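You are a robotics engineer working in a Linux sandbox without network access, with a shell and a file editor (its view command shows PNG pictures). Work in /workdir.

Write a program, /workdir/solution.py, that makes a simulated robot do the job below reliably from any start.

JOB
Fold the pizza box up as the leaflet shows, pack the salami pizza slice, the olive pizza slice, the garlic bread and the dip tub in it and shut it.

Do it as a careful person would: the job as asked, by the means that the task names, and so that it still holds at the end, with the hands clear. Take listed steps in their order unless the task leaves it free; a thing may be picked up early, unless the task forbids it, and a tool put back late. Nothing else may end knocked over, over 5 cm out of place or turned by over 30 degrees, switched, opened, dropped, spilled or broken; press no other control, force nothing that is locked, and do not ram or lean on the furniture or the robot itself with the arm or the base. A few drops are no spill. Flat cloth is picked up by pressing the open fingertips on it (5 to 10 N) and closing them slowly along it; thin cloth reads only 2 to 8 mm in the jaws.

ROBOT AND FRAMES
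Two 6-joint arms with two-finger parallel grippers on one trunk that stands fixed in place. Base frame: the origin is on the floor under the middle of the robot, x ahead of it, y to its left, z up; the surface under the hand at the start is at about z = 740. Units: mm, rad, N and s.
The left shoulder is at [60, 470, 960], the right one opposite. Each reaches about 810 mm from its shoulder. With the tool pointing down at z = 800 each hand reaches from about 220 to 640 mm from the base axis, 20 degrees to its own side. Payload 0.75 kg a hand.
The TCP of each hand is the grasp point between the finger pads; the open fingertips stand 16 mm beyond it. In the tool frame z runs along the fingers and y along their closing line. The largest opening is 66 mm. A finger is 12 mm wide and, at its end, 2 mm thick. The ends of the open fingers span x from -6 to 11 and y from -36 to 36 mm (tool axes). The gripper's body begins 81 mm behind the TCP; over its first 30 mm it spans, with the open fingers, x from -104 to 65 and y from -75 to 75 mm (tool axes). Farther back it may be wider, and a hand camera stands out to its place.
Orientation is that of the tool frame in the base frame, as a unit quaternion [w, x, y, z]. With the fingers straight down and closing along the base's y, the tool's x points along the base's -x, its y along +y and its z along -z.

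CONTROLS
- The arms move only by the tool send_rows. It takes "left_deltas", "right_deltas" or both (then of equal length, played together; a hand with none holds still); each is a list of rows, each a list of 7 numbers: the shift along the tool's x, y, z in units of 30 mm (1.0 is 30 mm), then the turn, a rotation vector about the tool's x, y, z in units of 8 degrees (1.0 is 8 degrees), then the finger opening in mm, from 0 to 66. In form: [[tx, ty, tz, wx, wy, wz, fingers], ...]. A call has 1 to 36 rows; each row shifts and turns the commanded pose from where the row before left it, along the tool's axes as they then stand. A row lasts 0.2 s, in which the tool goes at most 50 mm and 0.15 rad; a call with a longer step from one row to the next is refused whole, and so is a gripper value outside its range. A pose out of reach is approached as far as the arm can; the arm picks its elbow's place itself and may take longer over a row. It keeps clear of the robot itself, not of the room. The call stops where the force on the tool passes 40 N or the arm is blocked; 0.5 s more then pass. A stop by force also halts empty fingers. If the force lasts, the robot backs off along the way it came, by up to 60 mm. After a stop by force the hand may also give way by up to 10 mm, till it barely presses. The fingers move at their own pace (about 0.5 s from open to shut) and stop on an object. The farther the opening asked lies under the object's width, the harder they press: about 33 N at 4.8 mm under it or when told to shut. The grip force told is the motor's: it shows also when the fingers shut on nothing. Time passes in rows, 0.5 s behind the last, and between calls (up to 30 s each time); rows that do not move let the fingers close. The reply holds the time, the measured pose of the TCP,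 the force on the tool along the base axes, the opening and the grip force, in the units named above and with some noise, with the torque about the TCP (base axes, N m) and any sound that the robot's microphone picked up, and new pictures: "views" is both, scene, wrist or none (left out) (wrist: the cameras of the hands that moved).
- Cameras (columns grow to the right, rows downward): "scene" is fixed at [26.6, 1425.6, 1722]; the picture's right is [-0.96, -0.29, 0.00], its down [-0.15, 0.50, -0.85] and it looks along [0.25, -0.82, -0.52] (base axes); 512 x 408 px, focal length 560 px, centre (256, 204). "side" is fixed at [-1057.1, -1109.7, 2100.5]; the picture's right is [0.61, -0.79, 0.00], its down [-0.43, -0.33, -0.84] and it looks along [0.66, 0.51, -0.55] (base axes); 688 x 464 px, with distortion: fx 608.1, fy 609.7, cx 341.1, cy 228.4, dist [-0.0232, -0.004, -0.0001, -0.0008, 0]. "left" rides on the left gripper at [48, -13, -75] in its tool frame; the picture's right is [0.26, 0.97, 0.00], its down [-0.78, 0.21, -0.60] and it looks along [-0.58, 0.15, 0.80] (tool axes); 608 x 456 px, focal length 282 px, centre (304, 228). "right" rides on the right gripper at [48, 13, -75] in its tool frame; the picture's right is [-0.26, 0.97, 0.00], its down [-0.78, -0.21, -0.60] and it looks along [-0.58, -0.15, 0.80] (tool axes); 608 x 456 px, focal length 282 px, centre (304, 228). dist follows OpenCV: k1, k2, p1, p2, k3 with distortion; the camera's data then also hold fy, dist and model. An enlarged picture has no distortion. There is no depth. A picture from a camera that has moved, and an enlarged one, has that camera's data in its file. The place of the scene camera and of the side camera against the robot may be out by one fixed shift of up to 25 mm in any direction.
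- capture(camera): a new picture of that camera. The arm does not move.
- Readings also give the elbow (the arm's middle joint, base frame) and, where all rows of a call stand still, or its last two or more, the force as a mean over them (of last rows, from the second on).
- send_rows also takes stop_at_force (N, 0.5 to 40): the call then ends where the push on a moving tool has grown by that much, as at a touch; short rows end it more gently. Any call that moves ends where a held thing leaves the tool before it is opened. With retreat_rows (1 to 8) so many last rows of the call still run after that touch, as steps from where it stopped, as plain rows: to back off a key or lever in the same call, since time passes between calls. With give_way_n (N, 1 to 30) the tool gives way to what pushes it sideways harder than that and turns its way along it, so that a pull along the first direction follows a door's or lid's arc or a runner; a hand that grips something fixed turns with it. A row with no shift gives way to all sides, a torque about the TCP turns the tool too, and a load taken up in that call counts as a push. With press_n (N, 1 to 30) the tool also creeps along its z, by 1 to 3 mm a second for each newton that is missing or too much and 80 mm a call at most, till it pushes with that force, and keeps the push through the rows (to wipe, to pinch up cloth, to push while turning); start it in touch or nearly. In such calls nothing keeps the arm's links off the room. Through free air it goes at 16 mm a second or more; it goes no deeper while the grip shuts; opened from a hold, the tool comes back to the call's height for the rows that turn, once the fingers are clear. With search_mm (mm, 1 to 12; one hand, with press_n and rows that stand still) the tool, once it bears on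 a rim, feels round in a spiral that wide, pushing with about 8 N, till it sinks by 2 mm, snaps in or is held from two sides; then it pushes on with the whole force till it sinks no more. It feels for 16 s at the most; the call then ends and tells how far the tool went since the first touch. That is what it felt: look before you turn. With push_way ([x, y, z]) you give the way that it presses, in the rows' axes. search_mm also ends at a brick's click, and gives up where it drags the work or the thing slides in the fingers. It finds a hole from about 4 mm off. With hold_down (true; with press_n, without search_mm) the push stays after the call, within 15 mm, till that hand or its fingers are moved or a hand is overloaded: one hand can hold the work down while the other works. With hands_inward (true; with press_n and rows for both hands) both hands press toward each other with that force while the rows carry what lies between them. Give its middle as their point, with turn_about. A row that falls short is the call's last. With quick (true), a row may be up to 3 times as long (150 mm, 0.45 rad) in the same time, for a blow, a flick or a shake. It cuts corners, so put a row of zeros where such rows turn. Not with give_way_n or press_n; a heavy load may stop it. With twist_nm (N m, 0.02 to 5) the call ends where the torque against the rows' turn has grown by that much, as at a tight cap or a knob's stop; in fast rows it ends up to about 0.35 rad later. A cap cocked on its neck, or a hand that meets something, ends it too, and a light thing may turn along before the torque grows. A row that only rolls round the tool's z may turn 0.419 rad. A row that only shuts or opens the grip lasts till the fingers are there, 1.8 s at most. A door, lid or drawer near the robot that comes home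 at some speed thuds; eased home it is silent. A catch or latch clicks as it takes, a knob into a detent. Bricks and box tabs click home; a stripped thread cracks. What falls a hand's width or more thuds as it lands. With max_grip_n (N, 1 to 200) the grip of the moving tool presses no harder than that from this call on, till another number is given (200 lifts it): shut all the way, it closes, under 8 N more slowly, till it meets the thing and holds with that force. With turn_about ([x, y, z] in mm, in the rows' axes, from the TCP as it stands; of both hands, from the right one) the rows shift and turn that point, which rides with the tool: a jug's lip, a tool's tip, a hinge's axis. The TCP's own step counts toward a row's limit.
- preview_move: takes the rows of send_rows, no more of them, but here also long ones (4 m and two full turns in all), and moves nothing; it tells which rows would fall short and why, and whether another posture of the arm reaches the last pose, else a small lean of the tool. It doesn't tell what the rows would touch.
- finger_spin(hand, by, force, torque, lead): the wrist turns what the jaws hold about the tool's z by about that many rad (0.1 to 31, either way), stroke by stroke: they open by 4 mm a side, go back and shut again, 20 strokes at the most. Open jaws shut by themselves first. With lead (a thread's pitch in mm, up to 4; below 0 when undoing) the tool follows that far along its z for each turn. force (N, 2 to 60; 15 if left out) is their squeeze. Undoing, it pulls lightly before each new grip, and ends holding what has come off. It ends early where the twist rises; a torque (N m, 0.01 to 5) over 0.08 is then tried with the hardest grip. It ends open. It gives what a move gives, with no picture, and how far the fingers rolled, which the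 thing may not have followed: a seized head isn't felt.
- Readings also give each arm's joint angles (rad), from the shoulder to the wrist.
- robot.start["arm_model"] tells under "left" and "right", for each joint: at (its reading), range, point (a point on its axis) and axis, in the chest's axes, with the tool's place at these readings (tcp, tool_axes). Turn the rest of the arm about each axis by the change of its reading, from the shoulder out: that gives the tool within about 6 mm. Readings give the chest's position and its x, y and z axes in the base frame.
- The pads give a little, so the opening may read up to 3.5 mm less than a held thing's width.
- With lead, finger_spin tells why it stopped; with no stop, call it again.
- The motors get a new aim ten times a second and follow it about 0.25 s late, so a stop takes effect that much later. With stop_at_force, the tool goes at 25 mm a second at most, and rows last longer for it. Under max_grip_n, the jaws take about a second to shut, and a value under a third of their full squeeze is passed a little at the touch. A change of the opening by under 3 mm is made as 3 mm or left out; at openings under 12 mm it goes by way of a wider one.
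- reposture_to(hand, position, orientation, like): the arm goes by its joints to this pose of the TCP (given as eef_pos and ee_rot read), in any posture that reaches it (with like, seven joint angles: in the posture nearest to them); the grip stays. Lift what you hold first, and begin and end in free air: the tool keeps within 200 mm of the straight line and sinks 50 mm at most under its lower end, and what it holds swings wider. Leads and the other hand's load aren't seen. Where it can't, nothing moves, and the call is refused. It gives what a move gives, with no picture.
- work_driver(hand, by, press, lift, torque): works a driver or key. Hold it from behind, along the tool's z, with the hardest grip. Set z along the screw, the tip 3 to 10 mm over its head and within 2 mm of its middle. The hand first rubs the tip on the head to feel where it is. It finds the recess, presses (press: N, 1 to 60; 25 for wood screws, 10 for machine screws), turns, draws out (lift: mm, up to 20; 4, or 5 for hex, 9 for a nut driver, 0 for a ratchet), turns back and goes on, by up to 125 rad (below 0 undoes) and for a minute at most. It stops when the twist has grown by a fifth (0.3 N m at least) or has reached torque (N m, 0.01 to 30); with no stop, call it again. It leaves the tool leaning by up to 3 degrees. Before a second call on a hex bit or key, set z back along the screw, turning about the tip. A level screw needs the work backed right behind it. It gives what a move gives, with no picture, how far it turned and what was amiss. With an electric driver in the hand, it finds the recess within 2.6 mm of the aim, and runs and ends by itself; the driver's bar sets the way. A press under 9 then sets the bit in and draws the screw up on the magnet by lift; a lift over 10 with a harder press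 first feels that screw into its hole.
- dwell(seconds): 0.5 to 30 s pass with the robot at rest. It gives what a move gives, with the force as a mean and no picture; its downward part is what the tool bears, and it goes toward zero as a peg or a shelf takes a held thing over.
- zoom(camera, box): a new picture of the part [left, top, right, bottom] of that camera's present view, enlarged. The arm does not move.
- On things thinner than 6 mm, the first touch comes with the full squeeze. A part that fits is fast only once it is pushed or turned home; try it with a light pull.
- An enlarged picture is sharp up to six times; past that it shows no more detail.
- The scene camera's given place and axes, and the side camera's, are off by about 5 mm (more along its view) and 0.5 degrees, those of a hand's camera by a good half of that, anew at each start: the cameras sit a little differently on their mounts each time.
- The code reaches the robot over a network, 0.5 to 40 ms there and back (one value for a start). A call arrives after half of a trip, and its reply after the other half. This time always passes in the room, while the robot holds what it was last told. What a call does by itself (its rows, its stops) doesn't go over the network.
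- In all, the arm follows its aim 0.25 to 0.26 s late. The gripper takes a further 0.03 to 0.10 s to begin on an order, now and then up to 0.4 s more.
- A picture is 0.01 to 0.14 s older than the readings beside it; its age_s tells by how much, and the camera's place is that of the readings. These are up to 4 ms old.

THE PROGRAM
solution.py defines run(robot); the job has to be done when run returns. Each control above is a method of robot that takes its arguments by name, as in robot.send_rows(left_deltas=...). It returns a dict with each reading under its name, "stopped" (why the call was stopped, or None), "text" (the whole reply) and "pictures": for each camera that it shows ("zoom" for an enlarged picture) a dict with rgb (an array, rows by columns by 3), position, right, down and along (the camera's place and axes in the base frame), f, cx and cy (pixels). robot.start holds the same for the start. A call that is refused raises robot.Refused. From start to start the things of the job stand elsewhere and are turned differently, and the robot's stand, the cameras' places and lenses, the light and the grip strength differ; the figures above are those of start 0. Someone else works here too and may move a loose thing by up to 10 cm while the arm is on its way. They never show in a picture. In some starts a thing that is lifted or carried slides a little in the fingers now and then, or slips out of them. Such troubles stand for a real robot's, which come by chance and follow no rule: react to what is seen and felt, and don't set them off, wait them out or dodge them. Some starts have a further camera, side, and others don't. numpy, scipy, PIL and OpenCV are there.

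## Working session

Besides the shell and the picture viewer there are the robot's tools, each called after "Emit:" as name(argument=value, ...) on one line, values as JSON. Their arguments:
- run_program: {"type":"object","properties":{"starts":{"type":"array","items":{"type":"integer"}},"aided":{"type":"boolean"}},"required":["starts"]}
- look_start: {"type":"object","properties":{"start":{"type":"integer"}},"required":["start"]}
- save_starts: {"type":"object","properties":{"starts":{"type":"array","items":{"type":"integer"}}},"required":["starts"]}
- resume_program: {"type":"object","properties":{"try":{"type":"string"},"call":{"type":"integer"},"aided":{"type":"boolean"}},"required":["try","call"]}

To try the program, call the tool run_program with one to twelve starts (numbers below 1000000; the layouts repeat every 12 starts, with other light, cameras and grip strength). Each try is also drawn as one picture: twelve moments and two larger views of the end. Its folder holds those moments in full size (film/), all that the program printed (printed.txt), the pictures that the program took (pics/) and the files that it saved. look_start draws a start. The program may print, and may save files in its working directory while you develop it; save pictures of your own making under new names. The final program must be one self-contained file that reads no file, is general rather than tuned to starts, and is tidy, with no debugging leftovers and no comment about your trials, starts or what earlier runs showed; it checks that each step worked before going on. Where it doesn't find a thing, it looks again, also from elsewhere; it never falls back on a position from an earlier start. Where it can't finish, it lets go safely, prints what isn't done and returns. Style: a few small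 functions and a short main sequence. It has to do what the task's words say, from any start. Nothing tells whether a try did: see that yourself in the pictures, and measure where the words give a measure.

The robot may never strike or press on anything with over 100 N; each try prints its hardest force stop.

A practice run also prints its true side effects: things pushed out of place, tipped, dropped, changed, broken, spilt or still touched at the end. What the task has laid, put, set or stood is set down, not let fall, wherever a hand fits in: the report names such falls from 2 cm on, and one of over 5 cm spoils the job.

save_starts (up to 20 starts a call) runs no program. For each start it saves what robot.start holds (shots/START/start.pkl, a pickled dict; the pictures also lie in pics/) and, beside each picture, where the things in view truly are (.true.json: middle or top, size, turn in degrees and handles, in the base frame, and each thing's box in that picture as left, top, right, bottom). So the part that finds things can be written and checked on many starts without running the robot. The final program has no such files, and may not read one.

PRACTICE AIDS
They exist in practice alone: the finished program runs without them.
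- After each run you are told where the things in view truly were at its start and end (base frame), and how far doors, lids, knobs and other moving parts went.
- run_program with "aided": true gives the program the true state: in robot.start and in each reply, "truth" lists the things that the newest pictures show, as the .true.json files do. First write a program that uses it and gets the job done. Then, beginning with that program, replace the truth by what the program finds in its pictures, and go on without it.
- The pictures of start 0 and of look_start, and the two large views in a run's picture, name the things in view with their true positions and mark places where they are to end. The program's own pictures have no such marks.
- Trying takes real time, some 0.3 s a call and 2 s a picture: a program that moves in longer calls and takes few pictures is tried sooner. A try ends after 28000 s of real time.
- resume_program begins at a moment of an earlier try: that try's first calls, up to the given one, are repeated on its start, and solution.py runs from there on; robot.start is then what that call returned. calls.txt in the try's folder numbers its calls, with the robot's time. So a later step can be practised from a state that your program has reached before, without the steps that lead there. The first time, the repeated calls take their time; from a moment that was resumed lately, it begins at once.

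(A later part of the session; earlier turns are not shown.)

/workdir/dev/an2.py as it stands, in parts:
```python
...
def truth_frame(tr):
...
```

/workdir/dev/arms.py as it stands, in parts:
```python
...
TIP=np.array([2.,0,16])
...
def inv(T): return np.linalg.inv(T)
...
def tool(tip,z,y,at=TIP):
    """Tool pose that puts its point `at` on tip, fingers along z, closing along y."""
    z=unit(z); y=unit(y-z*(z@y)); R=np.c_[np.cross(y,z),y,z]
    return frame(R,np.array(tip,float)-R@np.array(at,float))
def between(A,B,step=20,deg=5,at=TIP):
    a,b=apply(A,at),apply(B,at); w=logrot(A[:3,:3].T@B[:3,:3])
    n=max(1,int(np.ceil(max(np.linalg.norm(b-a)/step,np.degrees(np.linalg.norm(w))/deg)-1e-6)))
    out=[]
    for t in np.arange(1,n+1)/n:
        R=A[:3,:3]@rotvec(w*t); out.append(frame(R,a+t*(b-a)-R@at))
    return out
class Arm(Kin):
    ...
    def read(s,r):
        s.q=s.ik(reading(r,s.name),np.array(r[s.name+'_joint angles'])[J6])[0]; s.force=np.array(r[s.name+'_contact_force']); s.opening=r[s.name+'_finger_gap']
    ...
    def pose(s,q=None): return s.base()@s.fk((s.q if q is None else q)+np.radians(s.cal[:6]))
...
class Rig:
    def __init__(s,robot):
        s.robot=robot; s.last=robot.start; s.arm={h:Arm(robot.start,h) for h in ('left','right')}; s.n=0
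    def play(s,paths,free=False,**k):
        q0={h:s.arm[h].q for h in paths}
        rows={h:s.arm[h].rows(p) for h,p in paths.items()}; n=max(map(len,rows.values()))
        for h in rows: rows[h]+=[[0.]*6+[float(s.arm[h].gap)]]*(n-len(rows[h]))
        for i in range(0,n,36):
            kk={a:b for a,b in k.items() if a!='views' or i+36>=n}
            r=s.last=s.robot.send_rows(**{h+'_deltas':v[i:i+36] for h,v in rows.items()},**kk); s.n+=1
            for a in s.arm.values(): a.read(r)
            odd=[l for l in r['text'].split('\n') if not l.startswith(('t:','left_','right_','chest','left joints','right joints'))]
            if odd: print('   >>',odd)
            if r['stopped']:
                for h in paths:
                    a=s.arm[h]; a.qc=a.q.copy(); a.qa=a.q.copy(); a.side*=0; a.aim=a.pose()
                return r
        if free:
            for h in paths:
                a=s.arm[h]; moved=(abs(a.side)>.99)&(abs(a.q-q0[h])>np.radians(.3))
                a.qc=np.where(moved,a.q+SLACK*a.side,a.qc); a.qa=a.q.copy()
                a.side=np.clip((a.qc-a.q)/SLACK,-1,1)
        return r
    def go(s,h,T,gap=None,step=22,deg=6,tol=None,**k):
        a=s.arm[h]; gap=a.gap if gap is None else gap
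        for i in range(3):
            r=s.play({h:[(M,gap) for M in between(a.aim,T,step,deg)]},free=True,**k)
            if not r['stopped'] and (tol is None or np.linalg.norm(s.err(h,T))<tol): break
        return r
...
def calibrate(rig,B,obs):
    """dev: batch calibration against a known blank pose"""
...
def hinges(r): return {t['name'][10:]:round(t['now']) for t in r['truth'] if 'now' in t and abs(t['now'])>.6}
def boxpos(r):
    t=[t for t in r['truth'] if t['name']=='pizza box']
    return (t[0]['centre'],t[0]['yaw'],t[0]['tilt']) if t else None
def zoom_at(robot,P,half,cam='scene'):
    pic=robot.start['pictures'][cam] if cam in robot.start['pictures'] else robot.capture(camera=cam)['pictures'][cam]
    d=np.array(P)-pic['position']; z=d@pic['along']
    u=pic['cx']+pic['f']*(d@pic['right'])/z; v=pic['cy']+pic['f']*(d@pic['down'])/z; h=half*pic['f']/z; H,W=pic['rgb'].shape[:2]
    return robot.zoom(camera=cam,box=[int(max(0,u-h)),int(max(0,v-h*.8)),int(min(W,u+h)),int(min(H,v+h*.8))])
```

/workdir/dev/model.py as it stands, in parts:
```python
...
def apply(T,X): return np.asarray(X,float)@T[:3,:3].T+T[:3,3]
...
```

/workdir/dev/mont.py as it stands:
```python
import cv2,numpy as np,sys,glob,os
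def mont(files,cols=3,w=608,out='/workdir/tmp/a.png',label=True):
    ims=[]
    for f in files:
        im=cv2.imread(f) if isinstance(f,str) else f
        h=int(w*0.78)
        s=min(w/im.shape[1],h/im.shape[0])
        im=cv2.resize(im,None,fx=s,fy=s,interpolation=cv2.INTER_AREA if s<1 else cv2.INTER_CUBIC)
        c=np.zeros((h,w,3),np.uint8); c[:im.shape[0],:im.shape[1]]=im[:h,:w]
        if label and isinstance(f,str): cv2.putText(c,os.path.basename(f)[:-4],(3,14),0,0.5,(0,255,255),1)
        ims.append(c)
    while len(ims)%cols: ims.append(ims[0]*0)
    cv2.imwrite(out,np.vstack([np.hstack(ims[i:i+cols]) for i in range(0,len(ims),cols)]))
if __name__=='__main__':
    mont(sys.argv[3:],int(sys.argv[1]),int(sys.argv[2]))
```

View /workdir/start0/pics/000_scene.png

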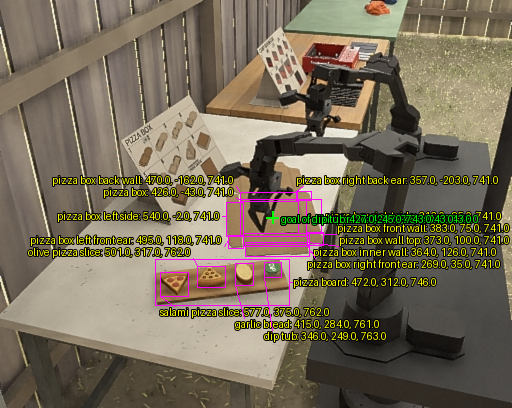

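View /workdir/start0/pics/000_right.png

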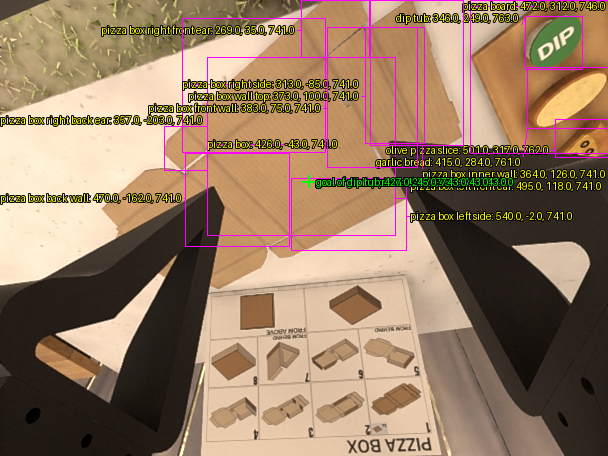

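```bash
cd /workdir; cat runs/009_start11/calls.txt | head -8 | cut -c1-200
cat > dev/exp.py <<'EOF'
from arms import *
from an2 import truth_frame
import os
class Logged:
    """dev: counts calls, logs replies"""
    def __init__(s,robot,n=0): s._r=robot; s.n=n; s.start=robot.start; s.Refused=robot.Refused; s.log=[]
    def __getattr__(s,k):
        f=getattr(s._r,k)
        def g(**kw):
            r=f(**kw); s.n+=1; return r
        return g
def setup(robot):
    rig=Rig(robot); B=truth_frame(robot.start['truth']); obs=[]
    P=lambda u,v,z=0:apply(B,[u,v,z]); D=lambda *d:B[:3,:3]@np.array(d,float)
    for h,views in (('right',[(P(-60,40,150),D(0,-.2,-1),D(0,-1,0)),(P(0,-20,130),D(0,-.4,-1),D(1,-.3,0)*-1),(P(0,150,110),D(0,0,-1),D(-1,-1,0))]),('left',[(P(-60,-120,150),D(0,.6,-1),D(0,-1,0)),(P(0,-60,120),D(0,.8,-1),D(1,-.3,0)),(P(-40,-150,100),D(0,.3,-1),D(.5,-1,0))])):
        for p,z,y in views:
            r=rig.go(h,tool(p,z,y),gap=66,views='wrist'); r['hand']=h; obs.append(r)
        if h=='right': rig.go(h,tool(P(40,200,150),D(0,0,-1),D(0,-1,0)),gap=0)
    calibrate(rig,B,obs)
    return rig,B,P,D
def save(rig,B,tag):
    print('== saved',tag,'at call',rig.robot.n)
    pickle.dump((rig.arm,B,rig.robot.n),open(f'{tag}.pkl','wb'))
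def load(robot,f):
    arm,B,n=pickle.load(open('/workdir/runs/'+f,'rb')); rig=Rig.__new__(Rig); rig.robot=Logged(robot,n); rig.arm=arm; rig.last=robot.start; rig.n=0; rig.log=[]
    P=lambda u,v,z=0:apply(B,[u,v,z]); D=lambda *d:B[:3,:3]@np.array(d,float)
    return rig,B,P,D
EOF
python3 - <<'EOF'
import re
s=open('/workdir/dev/arms.py').read()
s=s.replace("for h in ('left','right')}; s.n=0","for h in ('left','right')}; s.n=0; s.log=[]")
s=s.replace("            odd=[l for","            s.log.append({h:(a.qc.copy(),a.q.copy(),np.r_[r[h+'_contact_force'],r[h+'_torque']],a.fk(a.q,True)[1],bool(r['stopped']) or i+36<n) for h,a in s.arm.items()})\n            odd=[l for")
s=s.replace("'left joints','right joints'","'left joints','right joints','stops so far'")
open('/workdir/dev/arms.py','w').write(s)
EOF
cat > solution.py <<'EOF'
import sys,time; sys.path.insert(0,'/workdir/dev')
from exp import *
def run(robot):
    robot=Logged(robot)
    rig,B,P,D=setup(robot); Bi=inv(B)
    def rep(s,h,r):
        print(s,'tip',apply(Bi,apply(rig.arm[h].pose(),TIP)),'F',B[:3,:3].T@rig.arm[h].force,hinges(r),boxpos(r))
    zl,yl=D(-.2,.8,-1),D(1,0,0)
    r=rig.go('left',tool(P(-10,-60,30),zl,yl),gap=0,tol=1.5); rep('L above','left',r)
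    for z in (8,0,-20):
        r=rig.play({'left':[(T,0) for T in between(rig.arm['left'].aim,tool(P(-10-min(z,0)*.2,-60+min(z,0)*.3,z),zl,yl),5)]}); rep(f'L z{z}','left',r)
    a=np.radians(15); zr,yr=D(-np.sin(a),-.3,-np.cos(a)),D(1,0,0)
    r=rig.go('right',tool(P(160,50,60),zr,yr),gap=0)
    r=rig.go('right',tool(P(153,50,15),zr,yr),gap=0,tol=1.5); rep('R above','right',r)
    def to(u,z,step=4,**k):
        r=rig.play({'right':[(T,0) for T in between(rig.arm['right'].aim,tool(P(u,50,z),zr,yr),step)]},**k); rep(f'R {u:.0f} {z:.0f}','right',r)
    to(153,5); to(153,2,views='wrist'); save(rig,B,'a')
    to(149,3); to(145,3); to(141,3); to(137,3,views='wrist'); to(135,6); to(134,10,views='wrist')
    for th in (20,30,45,60,75,90,105,120):
        rr=38
        to(96.5+rr*np.cos(np.radians(th)),rr*np.sin(np.radians(th)))
        if th in (20,45,90): zoom_at(robot,P(60,0,30),200)
    save(rig,B,'b')
    for th in (110,100,90,80,70,60,50):
        to(96.5+rr*np.cos(np.radians(th)),rr*np.sin(np.radians(th)))
    to(150,80,15,views='wrist'); zoom_at(robot,P(60,0,30),200)
    for i in range(2): print(hinges(robot.dwell(seconds=10)))
    pickle.dump(rig.log,open('log.pkl','wb'))
EOF
```

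```text
1 3.4 s send_rows
2 7.6 s send_rows
3 10.3 s send_rows
4 12.4 s send_rows
5 16.4 s send_rows
6 19.5 s send_rows
7 21.9 s send_rows
8 22.8 s preview_move
```

Emit:
run_program(starts=[11], aided=true)

```text
start 11: the program ran to its end; ended at 82 s after 47 calls; force stops 0; side effects: pizza box is still touched; picture: runs/010_start11/film.png
truly, at the start (base frame, mm): pizza box middle [463.0, -104.0, 741.0], turned 176.0 degrees; salami pizza slice middle [687.0, 292.0, 762.0], turned -165.0 degrees; pizza box inside top [463.0, -106.0, 743.0], turned 176.0 degrees; olive pizza slice middle [599.0, 254.0, 762.0], turned 10.0 degrees; garlic bread middle [508.0, 243.0, 761.0], turned 108.0 degrees; dip tub middle [431.0, 227.0, 763.0], turned 102.0 degrees; pizza board middle [569.0, 257.0, 746.0], turned 102.0 degrees; pizza box right side middle [342.0, -97.0, 741.0], turned to 0.0 degrees (shut 90.0, open 0.0); pizza box right front ear middle [350.0, 30.0, 741.0], turned to -0.0 degrees (shut 90.0, open 0.0); pizza box right back ear middle [335.0, -222.0, 741.0], turned to 0.0 degrees (shut 90.0, open 0.0); pizza box front wall middle [470.0, 21.0, 741.0], turned to -0.0 degrees (shut 90.0, open 0.0); pizza box wall top middle [472.0, 49.0, 741.0], turned to 0.0 degrees (shut 90.0, open 0.0); pizza box inner wall middle [474.0, 75.0, 741.0], turned to 0.0 degrees (shut 90.0, open 0.0); pizza box back wall middle [455.0, -230.0, 741.0], turned to -0.0 degrees (shut 90.0, open 0.0); pizza box right lid wing middle [336.0, -346.0, 741.0], turned to 0.0 degrees (shut 90.0, open 0.0); pizza box left side middle [583.0, -112.0, 741.0], turned to 0.0 degrees (shut 90.0, open 0.0)
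truly, at the end (base frame, mm): pizza box middle [468.0, -103.0, 741.0], turned 179.0 degrees; salami pizza slice middle [687.0, 292.0, 762.0], turned -165.0 degrees; pizza box inside top [468.0, -105.0, 743.0], turned 179.0 degrees; olive pizza slice middle [599.0, 254.0, 762.0], turned 10.0 degrees; garlic bread middle [508.0, 243.0, 761.0], turned 108.0 degrees; dip tub middle [431.0, 227.0, 763.0], turned 102.0 degrees; pizza box front wall middle [471.0, 23.0, 742.0], turned to 0.0 degrees (shut 90.0, open 0.0); pizza box wall top middle [472.0, 50.0, 742.0], turned to -0.0 degrees (shut 90.0, open 0.0); pizza box inner wall middle [473.0, 77.0, 742.0], turned to -0.0 degrees (shut 90.0, open 0.0); pizza box right side middle [348.0, -100.0, 742.0], turned to 0.1 degrees (shut 90.0, open 0.0); pizza box left front ear middle [592.0, 21.0, 742.0], turned to 0.0 degrees (shut 90.0, open 0.0); pizza box right back ear middle [345.0, -225.0, 742.0], turned to 0.0 degrees (shut 90.0, open 0.0); pizza box left side middle [589.0, -106.0, 742.0], turned to 0.1 degrees (shut 90.0, open 0.0); pizza box right front ear middle [351.0, 27.0, 742.0], turned to 0.0 degrees (shut 90.0, open 0.0); pizza box back wall middle [465.0, -229.0, 741.0], turned to 0.0 degrees (shut 90.0, open 0.0); pizza box left back ear middle [586.0, -231.0, 742.0], turned to 0.0 degrees (shut 90.0, open 0.0)
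truly, parts that move: pizza box right side turns from 90 (shut) to 0 (open) degrees: 0 at the start, 0 to 0.1 on the way, 0.1 at the end; pizza box right front ear turns from 90 (shut) to 0 (open) degrees: -0 at the start, -0 to -0 on the way, 0 at the end; pizza box right back ear turns from 90 (shut) to 0 (open) degrees: 0 at the start, 0 to 0 on the way, 0 at the end; pizza box front wall turns from 90 (shut) to 0 (open) degrees: -0 at the start, -0 to -0 on the way, 0 at the end; pizza box wall top turns from 90 (shut) to 0 (open) degrees: 0 at the start, 0 to 0 on the way, -0 at the end; pizza box inner wall turns from 90 (shut) to 0 (open) degrees: 0 at the start, 0 to 0 on the way, -0 at the end; pizza box back wall turns from 90 (shut) to 0 (open) degrees: -0 at the start, -0 to -0 on the way, 0 at the end; pizza box right lid wing turns from 90 (shut) to 0 (open) degrees: 0 at the start, 0 to 0 on the way, 0 at the end
 11.3] F [ 9.5 -9.1  6.2] {} ([463.0, -104.0, 741.0], 176.0, 0)
L z0 tip [-11.5 -58.3   3.5] F [ 13.4 -12.2   7.1] {} ([463.0, -104.0, 741.0], 176.0, 0)
L z-20 tip [-11.8 -57.2   2.7] F [-7.6  6.  13.2] {} ([463.0, -104.0, 741.0], 176.0, 0)
R above tip [153.   53.   13.1] F [ 1.3  4.7 -0.9] {} ([463.0, -104.0, 741.0], 176.0, 0)
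R 153 5 tip [151.6  47.6   5.7] F [4.3 8.5 7.2] {} ([463.0, -104.0, 741.0], 176.0, 0)
R 153 2 tip [151.3  47.    4.3] F [4.6 8.2 9. ] {} ([463.0, -104.0, 741.0], 176.0, 0)
== saved a at call 19
R 149 3 tip [151.6  46.9   4.1] F [ 9.4  9.7 11.2] {} ([463.0, -104.0, 741.0], 176.0, 0)
R 145 3 tip [148.7  46.3   3.7] F [7.7 9.4 5.4] {} ([463.0, -104.0, 741.0], 176.0, 0)
R 141 3 tip [145.4  46.3   4. ] F [13.8 11.2 10.2] {} ([463.0, -104.0, 741.0], 176.0, 0)
R 137 3 tip [144.5  46.    3.8] F [12.2 11.8 10.2] {} ([463.0, -104.0, 741.0], 177.0, 0)
R 135 6 tip [138.5  48.4   4.5] F [ 3.7  0.8 -0.9] {} ([468.0, -103.0, 741.0], 178.0, 0)
R 134 10 tip [134.5  49.3   8.9] F [ -0.    0.3 -10.3] {} ([468.0, -103.0, 741.0], 179.0, 0)
R 132 13 tip [132.6  49.5  11.4] F [  1.9   1.6 -10.2] {} ([468.0, -103.0, 741.0], 179.0, 0)
R 129 19 tip [129.4  49.   17.7] F [ 0.9  1.2 -9.6] {} ([468.0, -103.0, 741.0], 179.0, 0)
R 123 27 tip [124.   49.1  24.5] F [  1.8   1.6 -10.3] {} ([468.0, -103.0, 741.0], 179.0, 0)
R 116 33 tip [116.   48.9  31.2] F [ 2.3  1.8 -9.7] {} ([468.0, -103.0, 741.0], 179.0, 0)
R 106 37 tip [107.1  48.3  35.5] F [ 3.6  3.6 -6.2] {} ([468.0, -103.0, 741.0], 179.0, 0)
R 96 38 tip [97.1 48.2 37.6] F [9.1 8.6 3.8] {} ([468.0, -103.0, 741.0], 179.0, 0)
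R 87 37 tip [87.  47.8 36.7] F [8.6 8.1 3.8] {} ([468.0, -103.0, 741.0], 179.0, 0)
R 78 33 tip [77.7 48.1 32.5] F [9.5 7.6 4.8] {} ([468.0, -103.0, 741.0], 179.0, 0)
== saved b at call 36
R 84 36 tip [84.9 49.8 32.1] F [-8.5 -8.5 -9.5] {} ([468.0, -103.0, 741.0], 179.0, 0)
R 90 37 tip [90.8 49.3 34. ] F [-9.3 -9.8 -7.8] {} ([468.0, -103.0, 741.0], 179.0, 0)
R 96 38 tip [97.3 49.3 35.4] F [-9.3 -9.7 -6.8] {} ([468.0, -103.0, 741.0], 179.0, 0)
R 103 37 tip [103.1  49.3  34.6] F [-9.3 -9.8 -7.8] {} ([468.0, -103.0, 741.0], 179.0, 0)
R 109 36 tip [110.4  49.6  32.8] F [-9.3 -9.4 -7.2] {} ([468.0, -103.0, 741.0], 179.0, 0)
R 116 33 tip [115.5  49.4  30.3] F [-7.8 -9.8 -8.3] {} ([468.0, -103.0, 741.0], 179.0, 0)
R 121 29 tip [120.9  49.7  27.4] F [-2.6 -1.6  4.1] {} ([468.0, -103.0, 741.0], 179.0, 0)
R 150 80 tip [149.4  49.8  77.2] F [-8.3 -9.8 -7.9] {} ([468.0, -103.0, 741.0], 179.0, 0)
{}
{}
```

```bash
cd /workdir; cat > tmp/kp.py <<'EOF'
import pickle,sys,numpy as np
np.set_printoptions(precision=2,suppress=True,linewidth=170)
L=[l for f in sys.argv[1:] for l in pickle.load(open(f,'rb'))]
for h in ('left','right'):
    E=[];Tq=[]
    for l in L:
        qc,q,w,J,st=l[h]
        if st: continue
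        J=J.copy(); J[:3]/=1000
        E.append(qc-q); Tq.append(J.T@w)
    E=np.array(E);Tq=np.array(Tq)
    for j in range(6):
        A=np.c_[E[:,j],np.ones(len(E))]; x=np.linalg.lstsq(A,Tq[:,j],rcond=None)[0]
        print(h,j,x,'res',np.std(A@x-Tq[:,j]).round(3),'range deg',np.degrees([E[:,j].min(),E[:,j].max()]),'tq',Tq[:,j].min().round(2),Tq[:,j].max().round(2))
EOF
python3 tmp/kp.py runs/010_start11/log.pkl; python3 dev/mont.py 3 608 runs/010_start11/pics/0{19,23,25}_right.png; ls runs/010_start11/pics | grep png | tr '\n' ' '
```

```text
left 0 [-119.76    0.06] res 0.751 range deg [-0.31  0.29] tq -3.04 1.83
left 1 [-197.04    0.01] res 1.816 range deg [-1.75  2.55] tq -10.46 2.06
left 2 [-394.72    1.  ] res 1.123 range deg [-0.28  1.19] tq -7.56 3.64
left 3 [-46.2    0.21] res 0.202 range deg [-1.2   0.88] tq -0.32 1.2
left 4 [75.57 -0.26] res 1.359 range deg [-0.74  0.25] tq -4.32 4.27
left 5 [1.38 0.01] res 0.04 range deg [-0.76  0.72] tq -0.08 0.12
right 0 [-95.57  -0.07] res 0.43 range deg [-1.27  0.43] tq -1.41 2.31
right 1 [-75.52   0.38] res 1.209 range deg [-1.59  1.22] tq -2.69 4.51
right 2 [-327.06   -0.05] res 1.728 range deg [-0.8   0.88] tq -5.16 5.07
right 3 [0.72 0.08] res 0.113 range deg [-2.22  3.91] tq -0.13 0.32
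right 4 [74.44 -0.54] res 1.62 range deg [-0.64  0.8 ] tq -3.4 3.67
right 5 [-0.92  0.03] res 0.062 range deg [-4.14  2.05] tq -0.1 0.14
000_left.png 000_right.png 000_scene.png 000_side.png 001_right.png 002_right.png 004_right.png 006_left.png 008_left.png 009_left.png 024_right.png 029_right.png 031_right.png 033_zoom.png 037_zoom.png 041_zoom.png 053_right.png 054_zoom.png [ WARN:0@0.020] global loadsave.cpp:275 findDecoder imread_('runs/010_start11/pics/019_right.png'): can't open/read file: check file path/integrity
Traceback (most recent call last):
  File "/workdir/dev/mont.py", line 15, in <module>
    mont(sys.argv[3:],int(sys.argv[1]),int(sys.argv[2]))
    ~~~~^^^^^^^^^^^^^^^^^^^^^^^^^^^^^^^^^^^^^^^^^^^^^^^^
  File "/workdir/dev/mont.py", line 7, in mont
    s=min(w/im.shape[1],h/im.shape[0])
            ^^^^^^^^
AttributeError: 'NoneType' object has no attribute 'shape'
```

View /workdir/tmp/a.png

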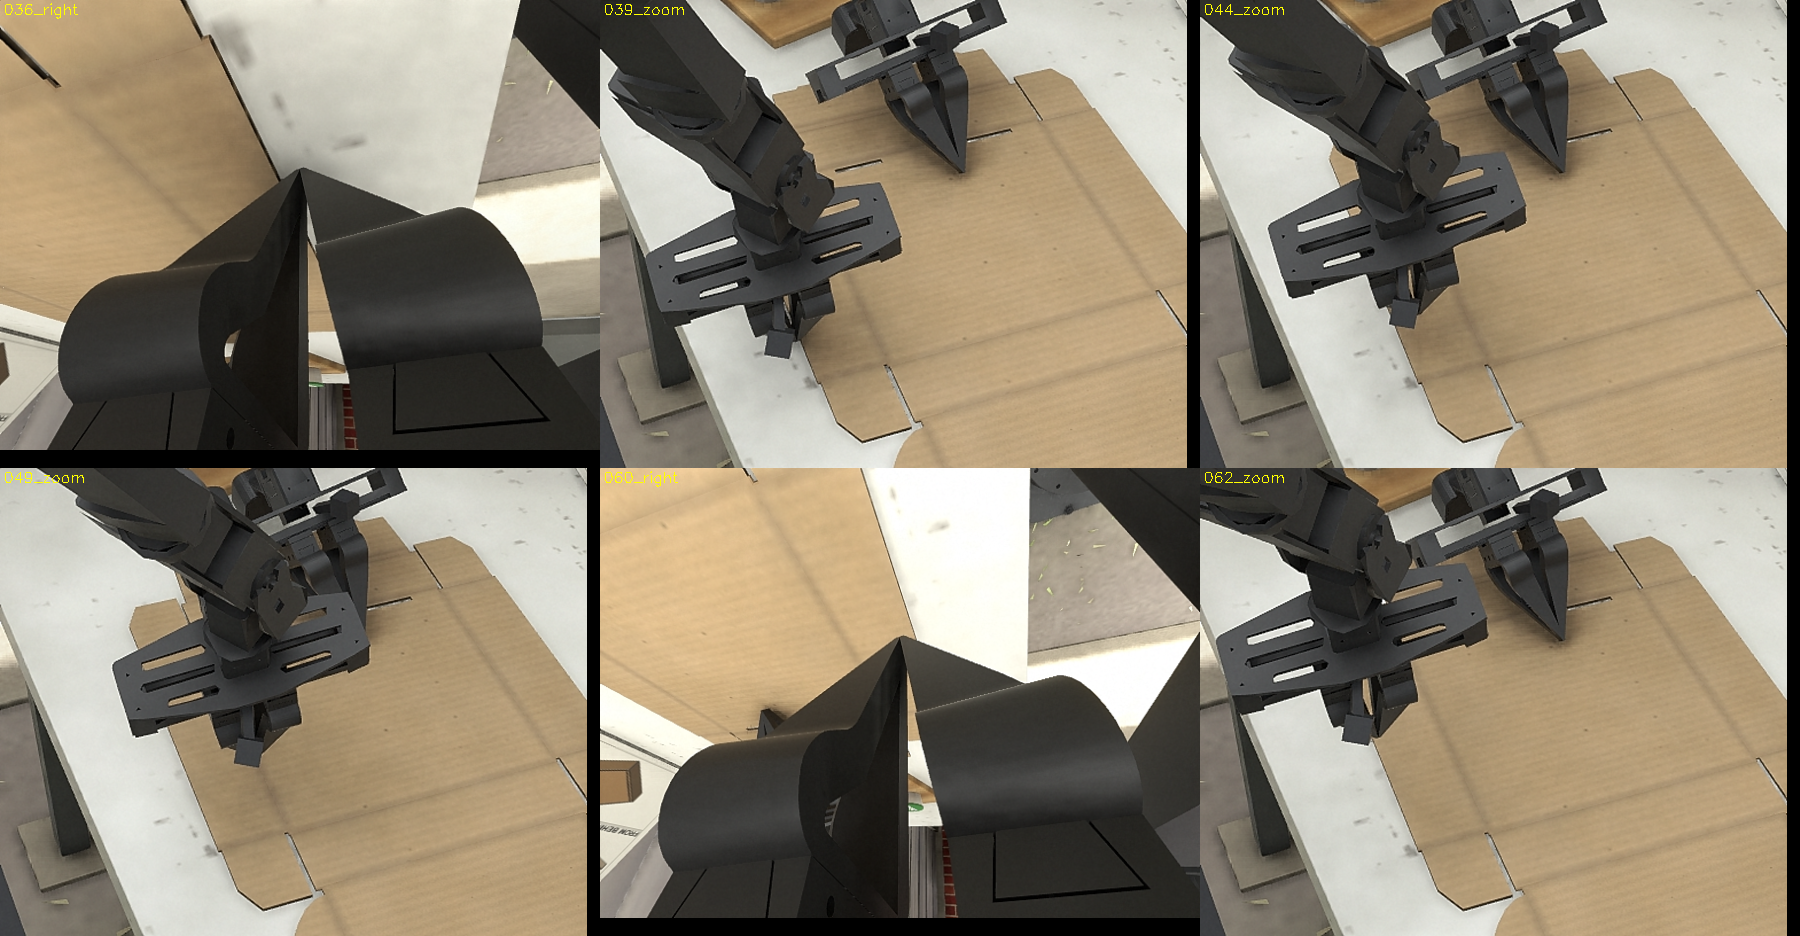

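```bash
cd /workdir; sed -n '17,24p' runs/010_start11/calls.txt; cat > solution.py <<'EOF'
import sys,time; sys.path.insert(0,'/workdir/dev')
from exp import *
def run(robot):
    robot=Logged(robot)
    rig,B,P,D=setup(robot); Bi=inv(B); save(rig,B,'cal')
    def rep(s,h,r):
        print(s,'tip',apply(Bi,apply(rig.arm[h].pose(),TIP)),'F',B[:3,:3].T@rig.arm[h].force,hinges(r),boxpos(r))
    zl,yl=D(-.2,.8,-1),D(1,0,0)
    r=rig.go('left',tool(P(-10,0,30),zl,yl),gap=0,tol=1.5); rep('L above','left',r)
    for z in (8,0,-25):
        r=rig.play({'left':[(T,0) for T in between(rig.arm['left'].aim,tool(P(-10-min(z,0)*.2,min(z,0)*.3,z),zl,yl),5)]}); rep(f'L z{z}','left',r)
    a=np.radians(25); zr,yr=D(-np.sin(a),-.3,-np.cos(a)),D(1,0,0)
    r=rig.go('right',tool(P(160,4,60),zr,yr),gap=0)
    r=rig.go('right',tool(P(153,4,15),zr,yr),gap=0,tol=1.5); rep('R above','right',r)
    def to(u,z,step=4,**k):
        r=rig.play({'right':[(T,0) for T in between(rig.arm['right'].aim,tool(P(u,4,z),zr,yr),step)]},**k); rep(f'R {u:.0f} {z:.0f}','right',r)
    to(153,5); to(153,2,views='wrist'); save(rig,B,'a')
    to(149,3); to(145,3); to(141,3); to(137,3,views='wrist'); to(133,3);to(131,6); to(130,10,views='wrist')
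    for th in (20,30,45,60,75,90,105,120):
        rr=36
        to(96.5+rr*np.cos(np.radians(th)),rr*np.sin(np.radians(th)))
        if th in (20,45,90): zoom_at(robot,P(60,0,30),200)
    save(rig,B,'b')
    for th in (110,100,90,80,70,60,50):
        to(96.5+rr*np.cos(np.radians(th)),rr*np.sin(np.radians(th)))
    to(150,80,15,views='wrist'); zoom_at(robot,P(60,0,30),200)
    for i in range(2): print(hinges(robot.dwell(seconds=10)))
    pickle.dump(rig.log,open('log.pkl','wb'))
EOF
```

```text
17 37.8 s send_rows
18 38.9 s send_rows
19 39.7 s send_rows
20 40.7 s send_rows
21 41.4 s send_rows
22 42.1 s send_rows
23 42.9 s send_rows
24 43.8 s send_rows
```

Emit:
run_program(starts=[11], aided=true)

```text
start 11: the program ran to its end; ended at 83 s after 48 calls; force stops 0; side effects: pizza box is still touched; picture: runs/011_start11/film.png
truly, at the start (base frame, mm): pizza box middle [463.0, -104.0, 741.0], turned 176.0 degrees; salami pizza slice middle [687.0, 292.0, 762.0], turned -165.0 degrees; pizza box inside top [463.0, -106.0, 743.0], turned 176.0 degrees; olive pizza slice middle [599.0, 254.0, 762.0], turned 10.0 degrees; garlic bread middle [508.0, 243.0, 761.0], turned 108.0 degrees; dip tub middle [431.0, 227.0, 763.0], turned 102.0 degrees; pizza board middle [569.0, 257.0, 746.0], turned 102.0 degrees; pizza box right side middle [342.0, -97.0, 741.0], turned to 0.0 degrees (shut 90.0, open 0.0); pizza box right front ear middle [350.0, 30.0, 741.0], turned to -0.0 degrees (shut 90.0, open 0.0); pizza box right back ear middle [335.0, -222.0, 741.0], turned to 0.0 degrees (shut 90.0, open 0.0); pizza box front wall middle [470.0, 21.0, 741.0], turned to -0.0 degrees (shut 90.0, open 0.0); pizza box wall top middle [472.0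, 49.0, 741.0], turned to 0.0 degrees (shut 90.0, open 0.0); pizza box inner wall middle [474.0, 75.0, 741.0], turned to 0.0 degrees (shut 90.0, open 0.0); pizza box back wall middle [455.0, -230.0, 741.0], turned to -0.0 degrees (shut 90.0, open 0.0); pizza box right lid wing middle [336.0, -346.0, 741.0], turned to 0.0 degrees (shut 90.0, open 0.0); pizza box left side middle [583.0, -112.0, 741.0], turned to 0.0 degrees (shut 90.0, open 0.0)
truly, at the end (base frame, mm): pizza box middle [468.0, -103.0, 741.0], turned 177.0 degrees; salami pizza slice middle [687.0, 292.0, 762.0], turned -165.0 degrees; pizza box inside top [468.0, -105.0, 743.0], turned 177.0 degrees; olive pizza slice middle [599.0, 254.0, 762.0], turned 10.0 degrees; garlic bread middle [508.0, 243.0, 761.0], turned 108.0 degrees; dip tub middle [431.0, 227.0, 763.0], turned 102.0 degrees; pizza box right side middle [347.0, -97.0, 742.0], turned to 0.6 degrees (shut 90.0, open 0.0); pizza box left side middle [588.0, -109.0, 741.0], turned to 0.0 degrees (shut 90.0, open 0.0); pizza box front wall middle [474.0, 22.0, 742.0], turned to 0.0 degrees (shut 90.0, open 0.0); pizza box back wall middle [461.0, -229.0, 741.0], turned to 0.0 degrees (shut 90.0, open 0.0); pizza box wall top middle [475.0, 50.0, 742.0], turned to -0.0 degrees (shut 90.0, open 0.0); pizza box right back ear middle [341.0, -222.0, 742.0], turned to 0.0 degrees (shut 90.0, open 0.0); pizza box left front ear middle [594.0, 18.0, 742.0], turned to 0.0 degrees (shut 90.0, open 0.0); pizza box right front ear middle [354.0, 30.0, 742.0], turned to 0.1 degrees (shut 90.0, open 0.0); pizza box inner wall middle [477.0, 77.0, 742.0], turned to -0.0 degrees (shut 90.0, open 0.0); pizza box left back ear middle [582.0, -234.0,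 742.0], turned to 0.0 degrees (shut 90.0, open 0.0)
truly, parts that move: pizza box right side turns from 90 (shut) to 0 (open) degrees: 0 at the start, 0 to 0.6 on the way, 0.6 at the end; pizza box right front ear turns from 90 (shut) to 0 (open) degrees: -0 at the start, -0 to 0.1 on the way, 0.1 at the end; pizza box right back ear turns from 90 (shut) to 0 (open) degrees: 0 at the start, 0 to 0 on the way, 0 at the end; pizza box front wall turns from 90 (shut) to 0 (open) degrees: -0 at the start, -0 to -0 on the way, 0 at the end; pizza box wall top turns from 90 (shut) to 0 (open) degrees: 0 at the start, 0 to 0 on the way, -0 at the end; pizza box inner wall turns from 90 (shut) to 0 (open) degrees: 0 at the start, 0 to 0 on the way, -0 at the end; pizza box back wall turns from 90 (shut) to 0 (open) degrees: -0 at the start, -0 to -0 on the way, 0 at the end; pizza box right lid wing turns from 90 (shut) to 0 (open) degrees: 0 at the start, 0 to 0 on the way, 0 at the end
7.9   8. ] {} ([463.0, -105.0, 741.0], 176.0, 0)
L z-25 tip [-10.8   2.3   0.9] F [-12.2  12.5  12.7] {} ([463.0, -105.0, 741.0], 176.0, 0)
R above tip [151.4   1.3  16.4] F [3.1 9.9 4.7] {} ([463.0, -105.0, 741.0], 176.0, 0)
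R 153 5 tip [153.6   4.6   5.1] F [ 3.6  5.2 10.1] {} ([463.0, -105.0, 741.0], 176.0, 0)
R 153 2 tip [153.5   4.5   5. ] F [ 6.1 14.8 16.4] {} ([463.0, -105.0, 741.0], 176.0, 0)
== saved a at call 19
R 149 3 tip [152.4   3.3   5.2] F [13.5 16.5 15.7] {} ([463.0, -105.0, 741.0], 176.0, 0)
R 145 3 tip [151.    2.1   5.2] F [14.5 17.  17.9] {} ([463.0, -105.0, 741.0], 176.0, 0)
R 141 3 tip [147.8   0.6   5.2] F [9.2 9.2 5.6] {} ([463.0, -105.0, 741.0], 176.0, 0)
R 137 3 tip [143.9  -1.    5.1] F [14.6 14.  16.7] {} ([463.0, -105.0, 741.0], 176.0, 0)
R 133 3 tip [142.1  -2.    5. ] F [15.3 11.4 13.2] {} ([465.0, -104.0, 741.0], 176.0, 0)
R 131 6 tip [141.5  -1.9   5.3] F [ 9.5 -2.3 -3.9] {} ([465.0, -104.0, 741.0], 176.0, 0)
R 130 10 tip [139.5  -0.1   5. ] F [ 7.1 -3.  -7.7] {} ([467.0, -104.0, 741.0], 177.0, 0)
R 130 12 tip [139.4   1.2   5.9] F [ 4.7 -5.2 -9.8] {} ([468.0, -103.0, 741.0], 177.0, 0)
R 128 18 tip [128.1   5.   14.3] F [-1.8 -0.9 -7.5] {} ([468.0, -103.0, 741.0], 177.0, 0)
R 122 25 tip [121.9   6.1  21.2] F [-1.3  0.5 -9.2] {} ([468.0, -103.0, 741.0], 177.0, 0)
R 114 31 tip [114.6   5.9  26.7] F [-0.5  0.5 -8.3] {} ([468.0, -103.0, 741.0], 177.0, 0)
R 106 35 tip [107.    5.3  30.7] F [-1.  -0.4 -8.5] {} ([468.0, -103.0, 741.0], 177.0, 0)
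R 96 36 tip [97.1  4.4 34.9] F [6.4 9.4 5. ] {} ([468.0, -103.0, 741.0], 177.0, 0)
R 87 35 tip [88.7  3.9 32.9] F [6.7 9.2 6. ] {} ([468.0, -103.0, 741.0], 177.0, 0)
R 78 31 tip [79.5  3.4 29.9] F [6.3 9.3 5.4] {} ([468.0, -103.0, 741.0], 177.0, 0)
== saved b at call 37
R 84 34 tip [85.5  6.1 28.5] F [ -7.3 -10.1  -9.7] {} ([468.0, -103.0, 741.0], 177.0, 0)
R 90 35 tip [92.1  6.7 30.1] F [ -7.9 -11.4  -9.6] {} ([468.0, -103.0, 741.0], 177.0, 0)
R 96 36 tip [97.2  6.9 30.8] F [ -7.4 -11.4  -9.8] {} ([468.0, -103.0, 741.0], 177.0, 0)
R 103 35 tip [103.6   6.8  30.8] F [ -7.5 -10.1  -8.5] {} ([468.0, -103.0, 741.0], 177.0, 0)
R 109 34 tip [109.8   6.9  29.4] F [ -7.9 -10.9  -8.5] {} ([468.0, -103.0, 741.0], 177.0, 0)
R 114 31 tip [115.6   6.8  26.9] F [-2.7 -4.6 -5. ] {} ([468.0, -103.0, 741.0], 177.0, 0)
R 120 28 tip [120.1   4.5  26.2] F [-0.5 -2.4  4.4] {} ([468.0, -103.0, 741.0], 177.0, 0)
R 150 80 tip [150.6   6.1  76. ] F [ -5.6 -10.7  -7.8] {} ([468.0, -103.0, 741.0], 177.0, 0)
{}
{}
```

```bash
cd /workdir; head -4 runs/011_start11/printed.txt; cat > solution.py <<'EOF'
import sys,time; sys.path.insert(0,'/workdir/dev')
from exp import *
def run(robot):
    rig,B,P,D=load(robot,'011_start11/cal.pkl'); robot=rig.robot; Bi=inv(B); A=rig.arm['right']
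    def rep(s,r):
        g=r['right_finger_gap']; T=Bi@A.pose()
        print(s,'in',apply(T,[2,-g/2,16]),'out',apply(T,[2,g/2,16]),'gap',g,r['right_grip_force'],'F',B[:3,:3].T@A.force,hinges(r),boxpos(r))
    def pose(u,z,tilt,g):
        a=np.radians(tilt); return tool(P(u,50,z),D(np.sin(a),0,-np.cos(a)),D(1,0,0),at=[2,-g/2,16])
    def to(u,z,tilt,g,cmd=None,step=4,**k):
        r=rig.play({'right':[(T,g if cmd is None else cmd) for T in between(A.aim,pose(u,z,tilt,g),step,4)]},**k); rep(f'R {u:.0f} {z:.0f} {tilt}',r); return r
    rig.go('right',pose(85,70,-2.5,66),gap=66)
    r=rig.go('right',pose(85,20,-2.5,66),gap=66,tol=1.5,views='wrist'); rep('above',r)
    to(85,8,-2.5,66); to(85,4,-2.5,66); to(85,0,-2.5,66,views='wrist'); zoom_at(robot,P(110,50,10),100)
    r=rig.play({'right':[(A.aim,0)]*2},max_grip_n=6,views='wrist'); rep('shut',r)
    g=r['right_finger_gap']; u=apply(Bi@A.pose(),[2,-g/2,16])[0]
    for t in (3,8,15,25,35):
        to(u,0,t,g,0)
    zoom_at(robot,P(110,50,10),100)
    r=rig.play({'right':[(A.aim,66)]*3},views='wrist'); rep('open',r)
EOF
```

```text
left 3 cal [ 0.5  0.3 -0.2 -0.7  1.8 -0.4 12.2  8.3 -0.5 -0.1  0.3 -0.   5.  -1.5 -1.9  0.8  1.8  0. ] cost 93
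right 3 cal [-0.7 -0.2  0.1  1.4  0.8 -1.9  0.9  0.7  0.3  0.  -0.  -0.   0.9 -0.8  1.6  0.  -0.3 -0. ] cost 4
== saved cal at call 7
L above tip [-9.6 -1.3 27. ] F [ 4.6 -4.7  3. ] {} ([463.0, -104.0, 741.0], 176.0, 0)
```

Emit:
resume_program(try="011_start11", call=7, aided=true)

```text
start 11: the program ran to its end; ended at 43 s after 16 calls; force stops 0; side effects: pizza box is still touched; picture: runs/012_start11/film.png
truly, at the start (base frame, mm): pizza box middle [463.0, -104.0, 741.0], turned 176.0 degrees; salami pizza slice middle [687.0, 292.0, 762.0], turned -165.0 degrees; pizza box inside top [463.0, -106.0, 743.0], turned 176.0 degrees; olive pizza slice middle [599.0, 254.0, 762.0], turned 10.0 degrees; garlic bread middle [508.0, 243.0, 761.0], turned 108.0 degrees; dip tub middle [431.0, 227.0, 763.0], turned 102.0 degrees; pizza board middle [569.0, 257.0, 746.0], turned 102.0 degrees; pizza box right side middle [342.0, -97.0, 741.0], turned to 0.0 degrees (shut 90.0, open 0.0); pizza box right front ear middle [350.0, 30.0, 741.0], turned to -0.0 degrees (shut 90.0, open 0.0); pizza box right back ear middle [335.0, -222.0, 741.0], turned to 0.0 degrees (shut 90.0, open 0.0); pizza box front wall middle [470.0, 21.0, 741.0], turned to -0.0 degrees (shut 90.0, open 0.0); pizza box wall top middle [472.0, 49.0, 741.0], turned to 0.0 degrees (shut 90.0, open 0.0); pizza box inner wall middle [474.0, 75.0, 741.0], turned to 0.0 degrees (shut 90.0, open 0.0); pizza box back wall middle [455.0, -230.0, 741.0], turned to -0.0 degrees (shut 90.0, open 0.0); pizza box right lid wing middle [336.0, -346.0, 741.0], turned to 0.0 degrees (shut 90.0, open 0.0); pizza box left side middle [583.0, -112.0, 741.0], turned to 0.0 degrees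 (shut 90.0, open 0.0)
truly, at the end (base frame, mm): pizza box middle [455.0, -99.0, 741.0], turned 177.0 degrees; salami pizza slice middle [687.0, 292.0, 762.0], turned -165.0 degrees; pizza box inside top [455.0, -101.0, 743.0], turned 177.0 degrees; olive pizza slice middle [599.0, 254.0, 762.0], turned 10.0 degrees; garlic bread middle [508.0, 243.0, 761.0], turned 108.0 degrees; dip tub middle [431.0, 227.0, 763.0], turned 102.0 degrees; pizza box right side middle [335.0, -92.0, 742.0], turned to 0.3 degrees (shut 90.0, open 0.0); pizza box right back ear middle [328.0, -217.0, 742.0], turned to 0.2 degrees (shut 90.0, open 0.0); pizza box back wall middle [448.0, -224.0, 742.0], turned to 0.1 degrees (shut 90.0, open 0.0); pizza box wall top middle [464.0, 54.0, 742.0], turned to -0.0 degrees (shut 90.0, open 0.0); pizza box inner wall middle [466.0, 81.0, 742.0], turned to -0.0 degrees (shut 90.0, open 0.0); pizza box front wall middle [463.0, 27.0, 742.0], turned to 0.3 degrees (shut 90.0, open 0.0); pizza box left front ear middle [583.0, 21.0, 742.0], turned to -0.0 degrees (shut 90.0, open 0.0); pizza box right front ear middle [342.0, 35.0, 742.0], turned to -0.0 degrees (shut 90.0, open 0.0); pizza box right lid wing middle [330.0, -342.0, 742.0], turned to 0.0 degrees (shut 90.0, open 0.0); pizza box left side middle [576.0, -106.0, 742.0], turned to -0.0 degrees (shut 90.0, open 0.0)
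truly, parts that move: pizza box right side turns from 90 (shut) to 0 (open) degrees: 0 at the start, 0 to 0.3 on the way, 0.3 at the end; pizza box right front ear turns from 90 (shut) to 0 (open) degrees: -0 at the start, -0 to -0 on the way, -0 at the end; pizza box right back ear turns from 90 (shut) to 0 (open) degrees: 0 at the start, 0 to 0.2 on the way, 0.2 at the end; pizza box front wall turns from 90 (shut) to 0 (open) degrees: -0 at the start, -0 to 0.3 on the way, 0.3 at the end; pizza box wall top turns from 90 (shut) to 0 (open) degrees: 0 at the start, 0 to 0 on the way, -0 at the end; pizza box inner wall turns from 90 (shut) to 0 (open) degrees: 0 at the start, 0 to 0 on the way, -0 at the end; pizza box back wall turns from 90 (shut) to 0 (open) degrees: -0 at the start, -0 to 0.1 on the way, 0.1 at the end; pizza box right lid wing turns from 90 (shut) to 0 (open) degrees: 0 at the start, 0 to 0 on the way, 0 at the end
above in [86.3 49.3 20.4] out [151.9  49.4  17.9] gap 65.7 0.1 F [-1.2 -3.5  5.4] {} ([463.0, -104.0, 741.0], 176.0, 0)
R 85 8 -2.5 in [84.1 50.8  7.3] out [149.8  50.6   4.5] gap 65.7 0.1 F [-0.6 -3.3  4.7] {} ([463.0, -104.0, 741.0], 176.0, 0)
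R 85 4 -2.5 in [84.1 50.7  4.9] out [149.8  50.7   1.9] gap 65.7 0.3 F [-2.1 -3.5 10.7] {} ([463.0, -104.0, 741.0], 176.0, 0)
R 85 0 -2.5 in [83.8 50.5  4.8] out [149.8  50.6   1.9] gap 66.1 0.1 F [ 1.1  0.6 17.8] {} ([463.0, -104.0, 741.0], 176.0, 0)
shut in [87.6 50.3  4.6] out [149.4  50.3   2. ] gap 61.9 3.8 F [ 6.4  5.9 17.6] {} ([461.0, -104.0, 741.0], 177.0, 0)
R 88 0 3 in [91.  49.2  4.9] out [136.2  49.2   6.9] gap 45.2 1.7 F [4.3 8.2 7.9] {} ([459.0, -103.0, 741.0], 177.0, 0)
R 88 0 8 in [98.4 48.7  5.2] out [130.1  48.9   9.4] gap 32.0 0.4 F [7.  9.7 6.4] {} ([453.0, -101.0, 741.0], 177.0, 0)
R 88 0 15 in [108.2  49.4   5.7] out [125.4  49.4  10.3] gap 17.8 0.0 F [7.3 7.8 4.3] {} ([448.0, -101.0, 741.0], 177.0, 0)
R 88 0 25 in [116.4  49.9  12.8] out [116.4  49.9  12.8] gap 0.0 0.1 F [10.5 10.6  4.5] {} ([448.0, -101.0, 741.0], 177.0, 0)
R 88 0 35 in [113.3  49.3  17.4] out [113.3  49.3  17.4] gap 0.0 0.0 F [13.7 10.8  4.3] {} ([448.0, -101.0, 741.0], 177.0, 0)
open in [90.9 46.3  6.2] out [142.   46.5  42.7] gap 62.8 0.1 F [-3.4 -3.8 11.2] {} ([455.0, -99.0, 741.0], 177.0, 0)
```

```bash
cd /workdir; python3 - <<'EOF'
s=open('solution.py').read()
s=s.replace("    r=rig.play({'right':[(A.aim,0)]*2},max_grip_n=6,views='wrist'); rep('shut',r)\n","    for i in range(3): r=rig.play({'right':[(A.aim,0)]*2},max_grip_n=9,views='wrist'); rep('shut',r)\n")
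s=s.replace("to(85,0,-2.5,66,views='wrist')","to(85,-3,-2.5,66,views='wrist')").replace("to(u,0,t,g,0)","to(u,-3,t,g,0)")
open('solution.py','w').write(s)
EOF
```

```text
(no output)
```

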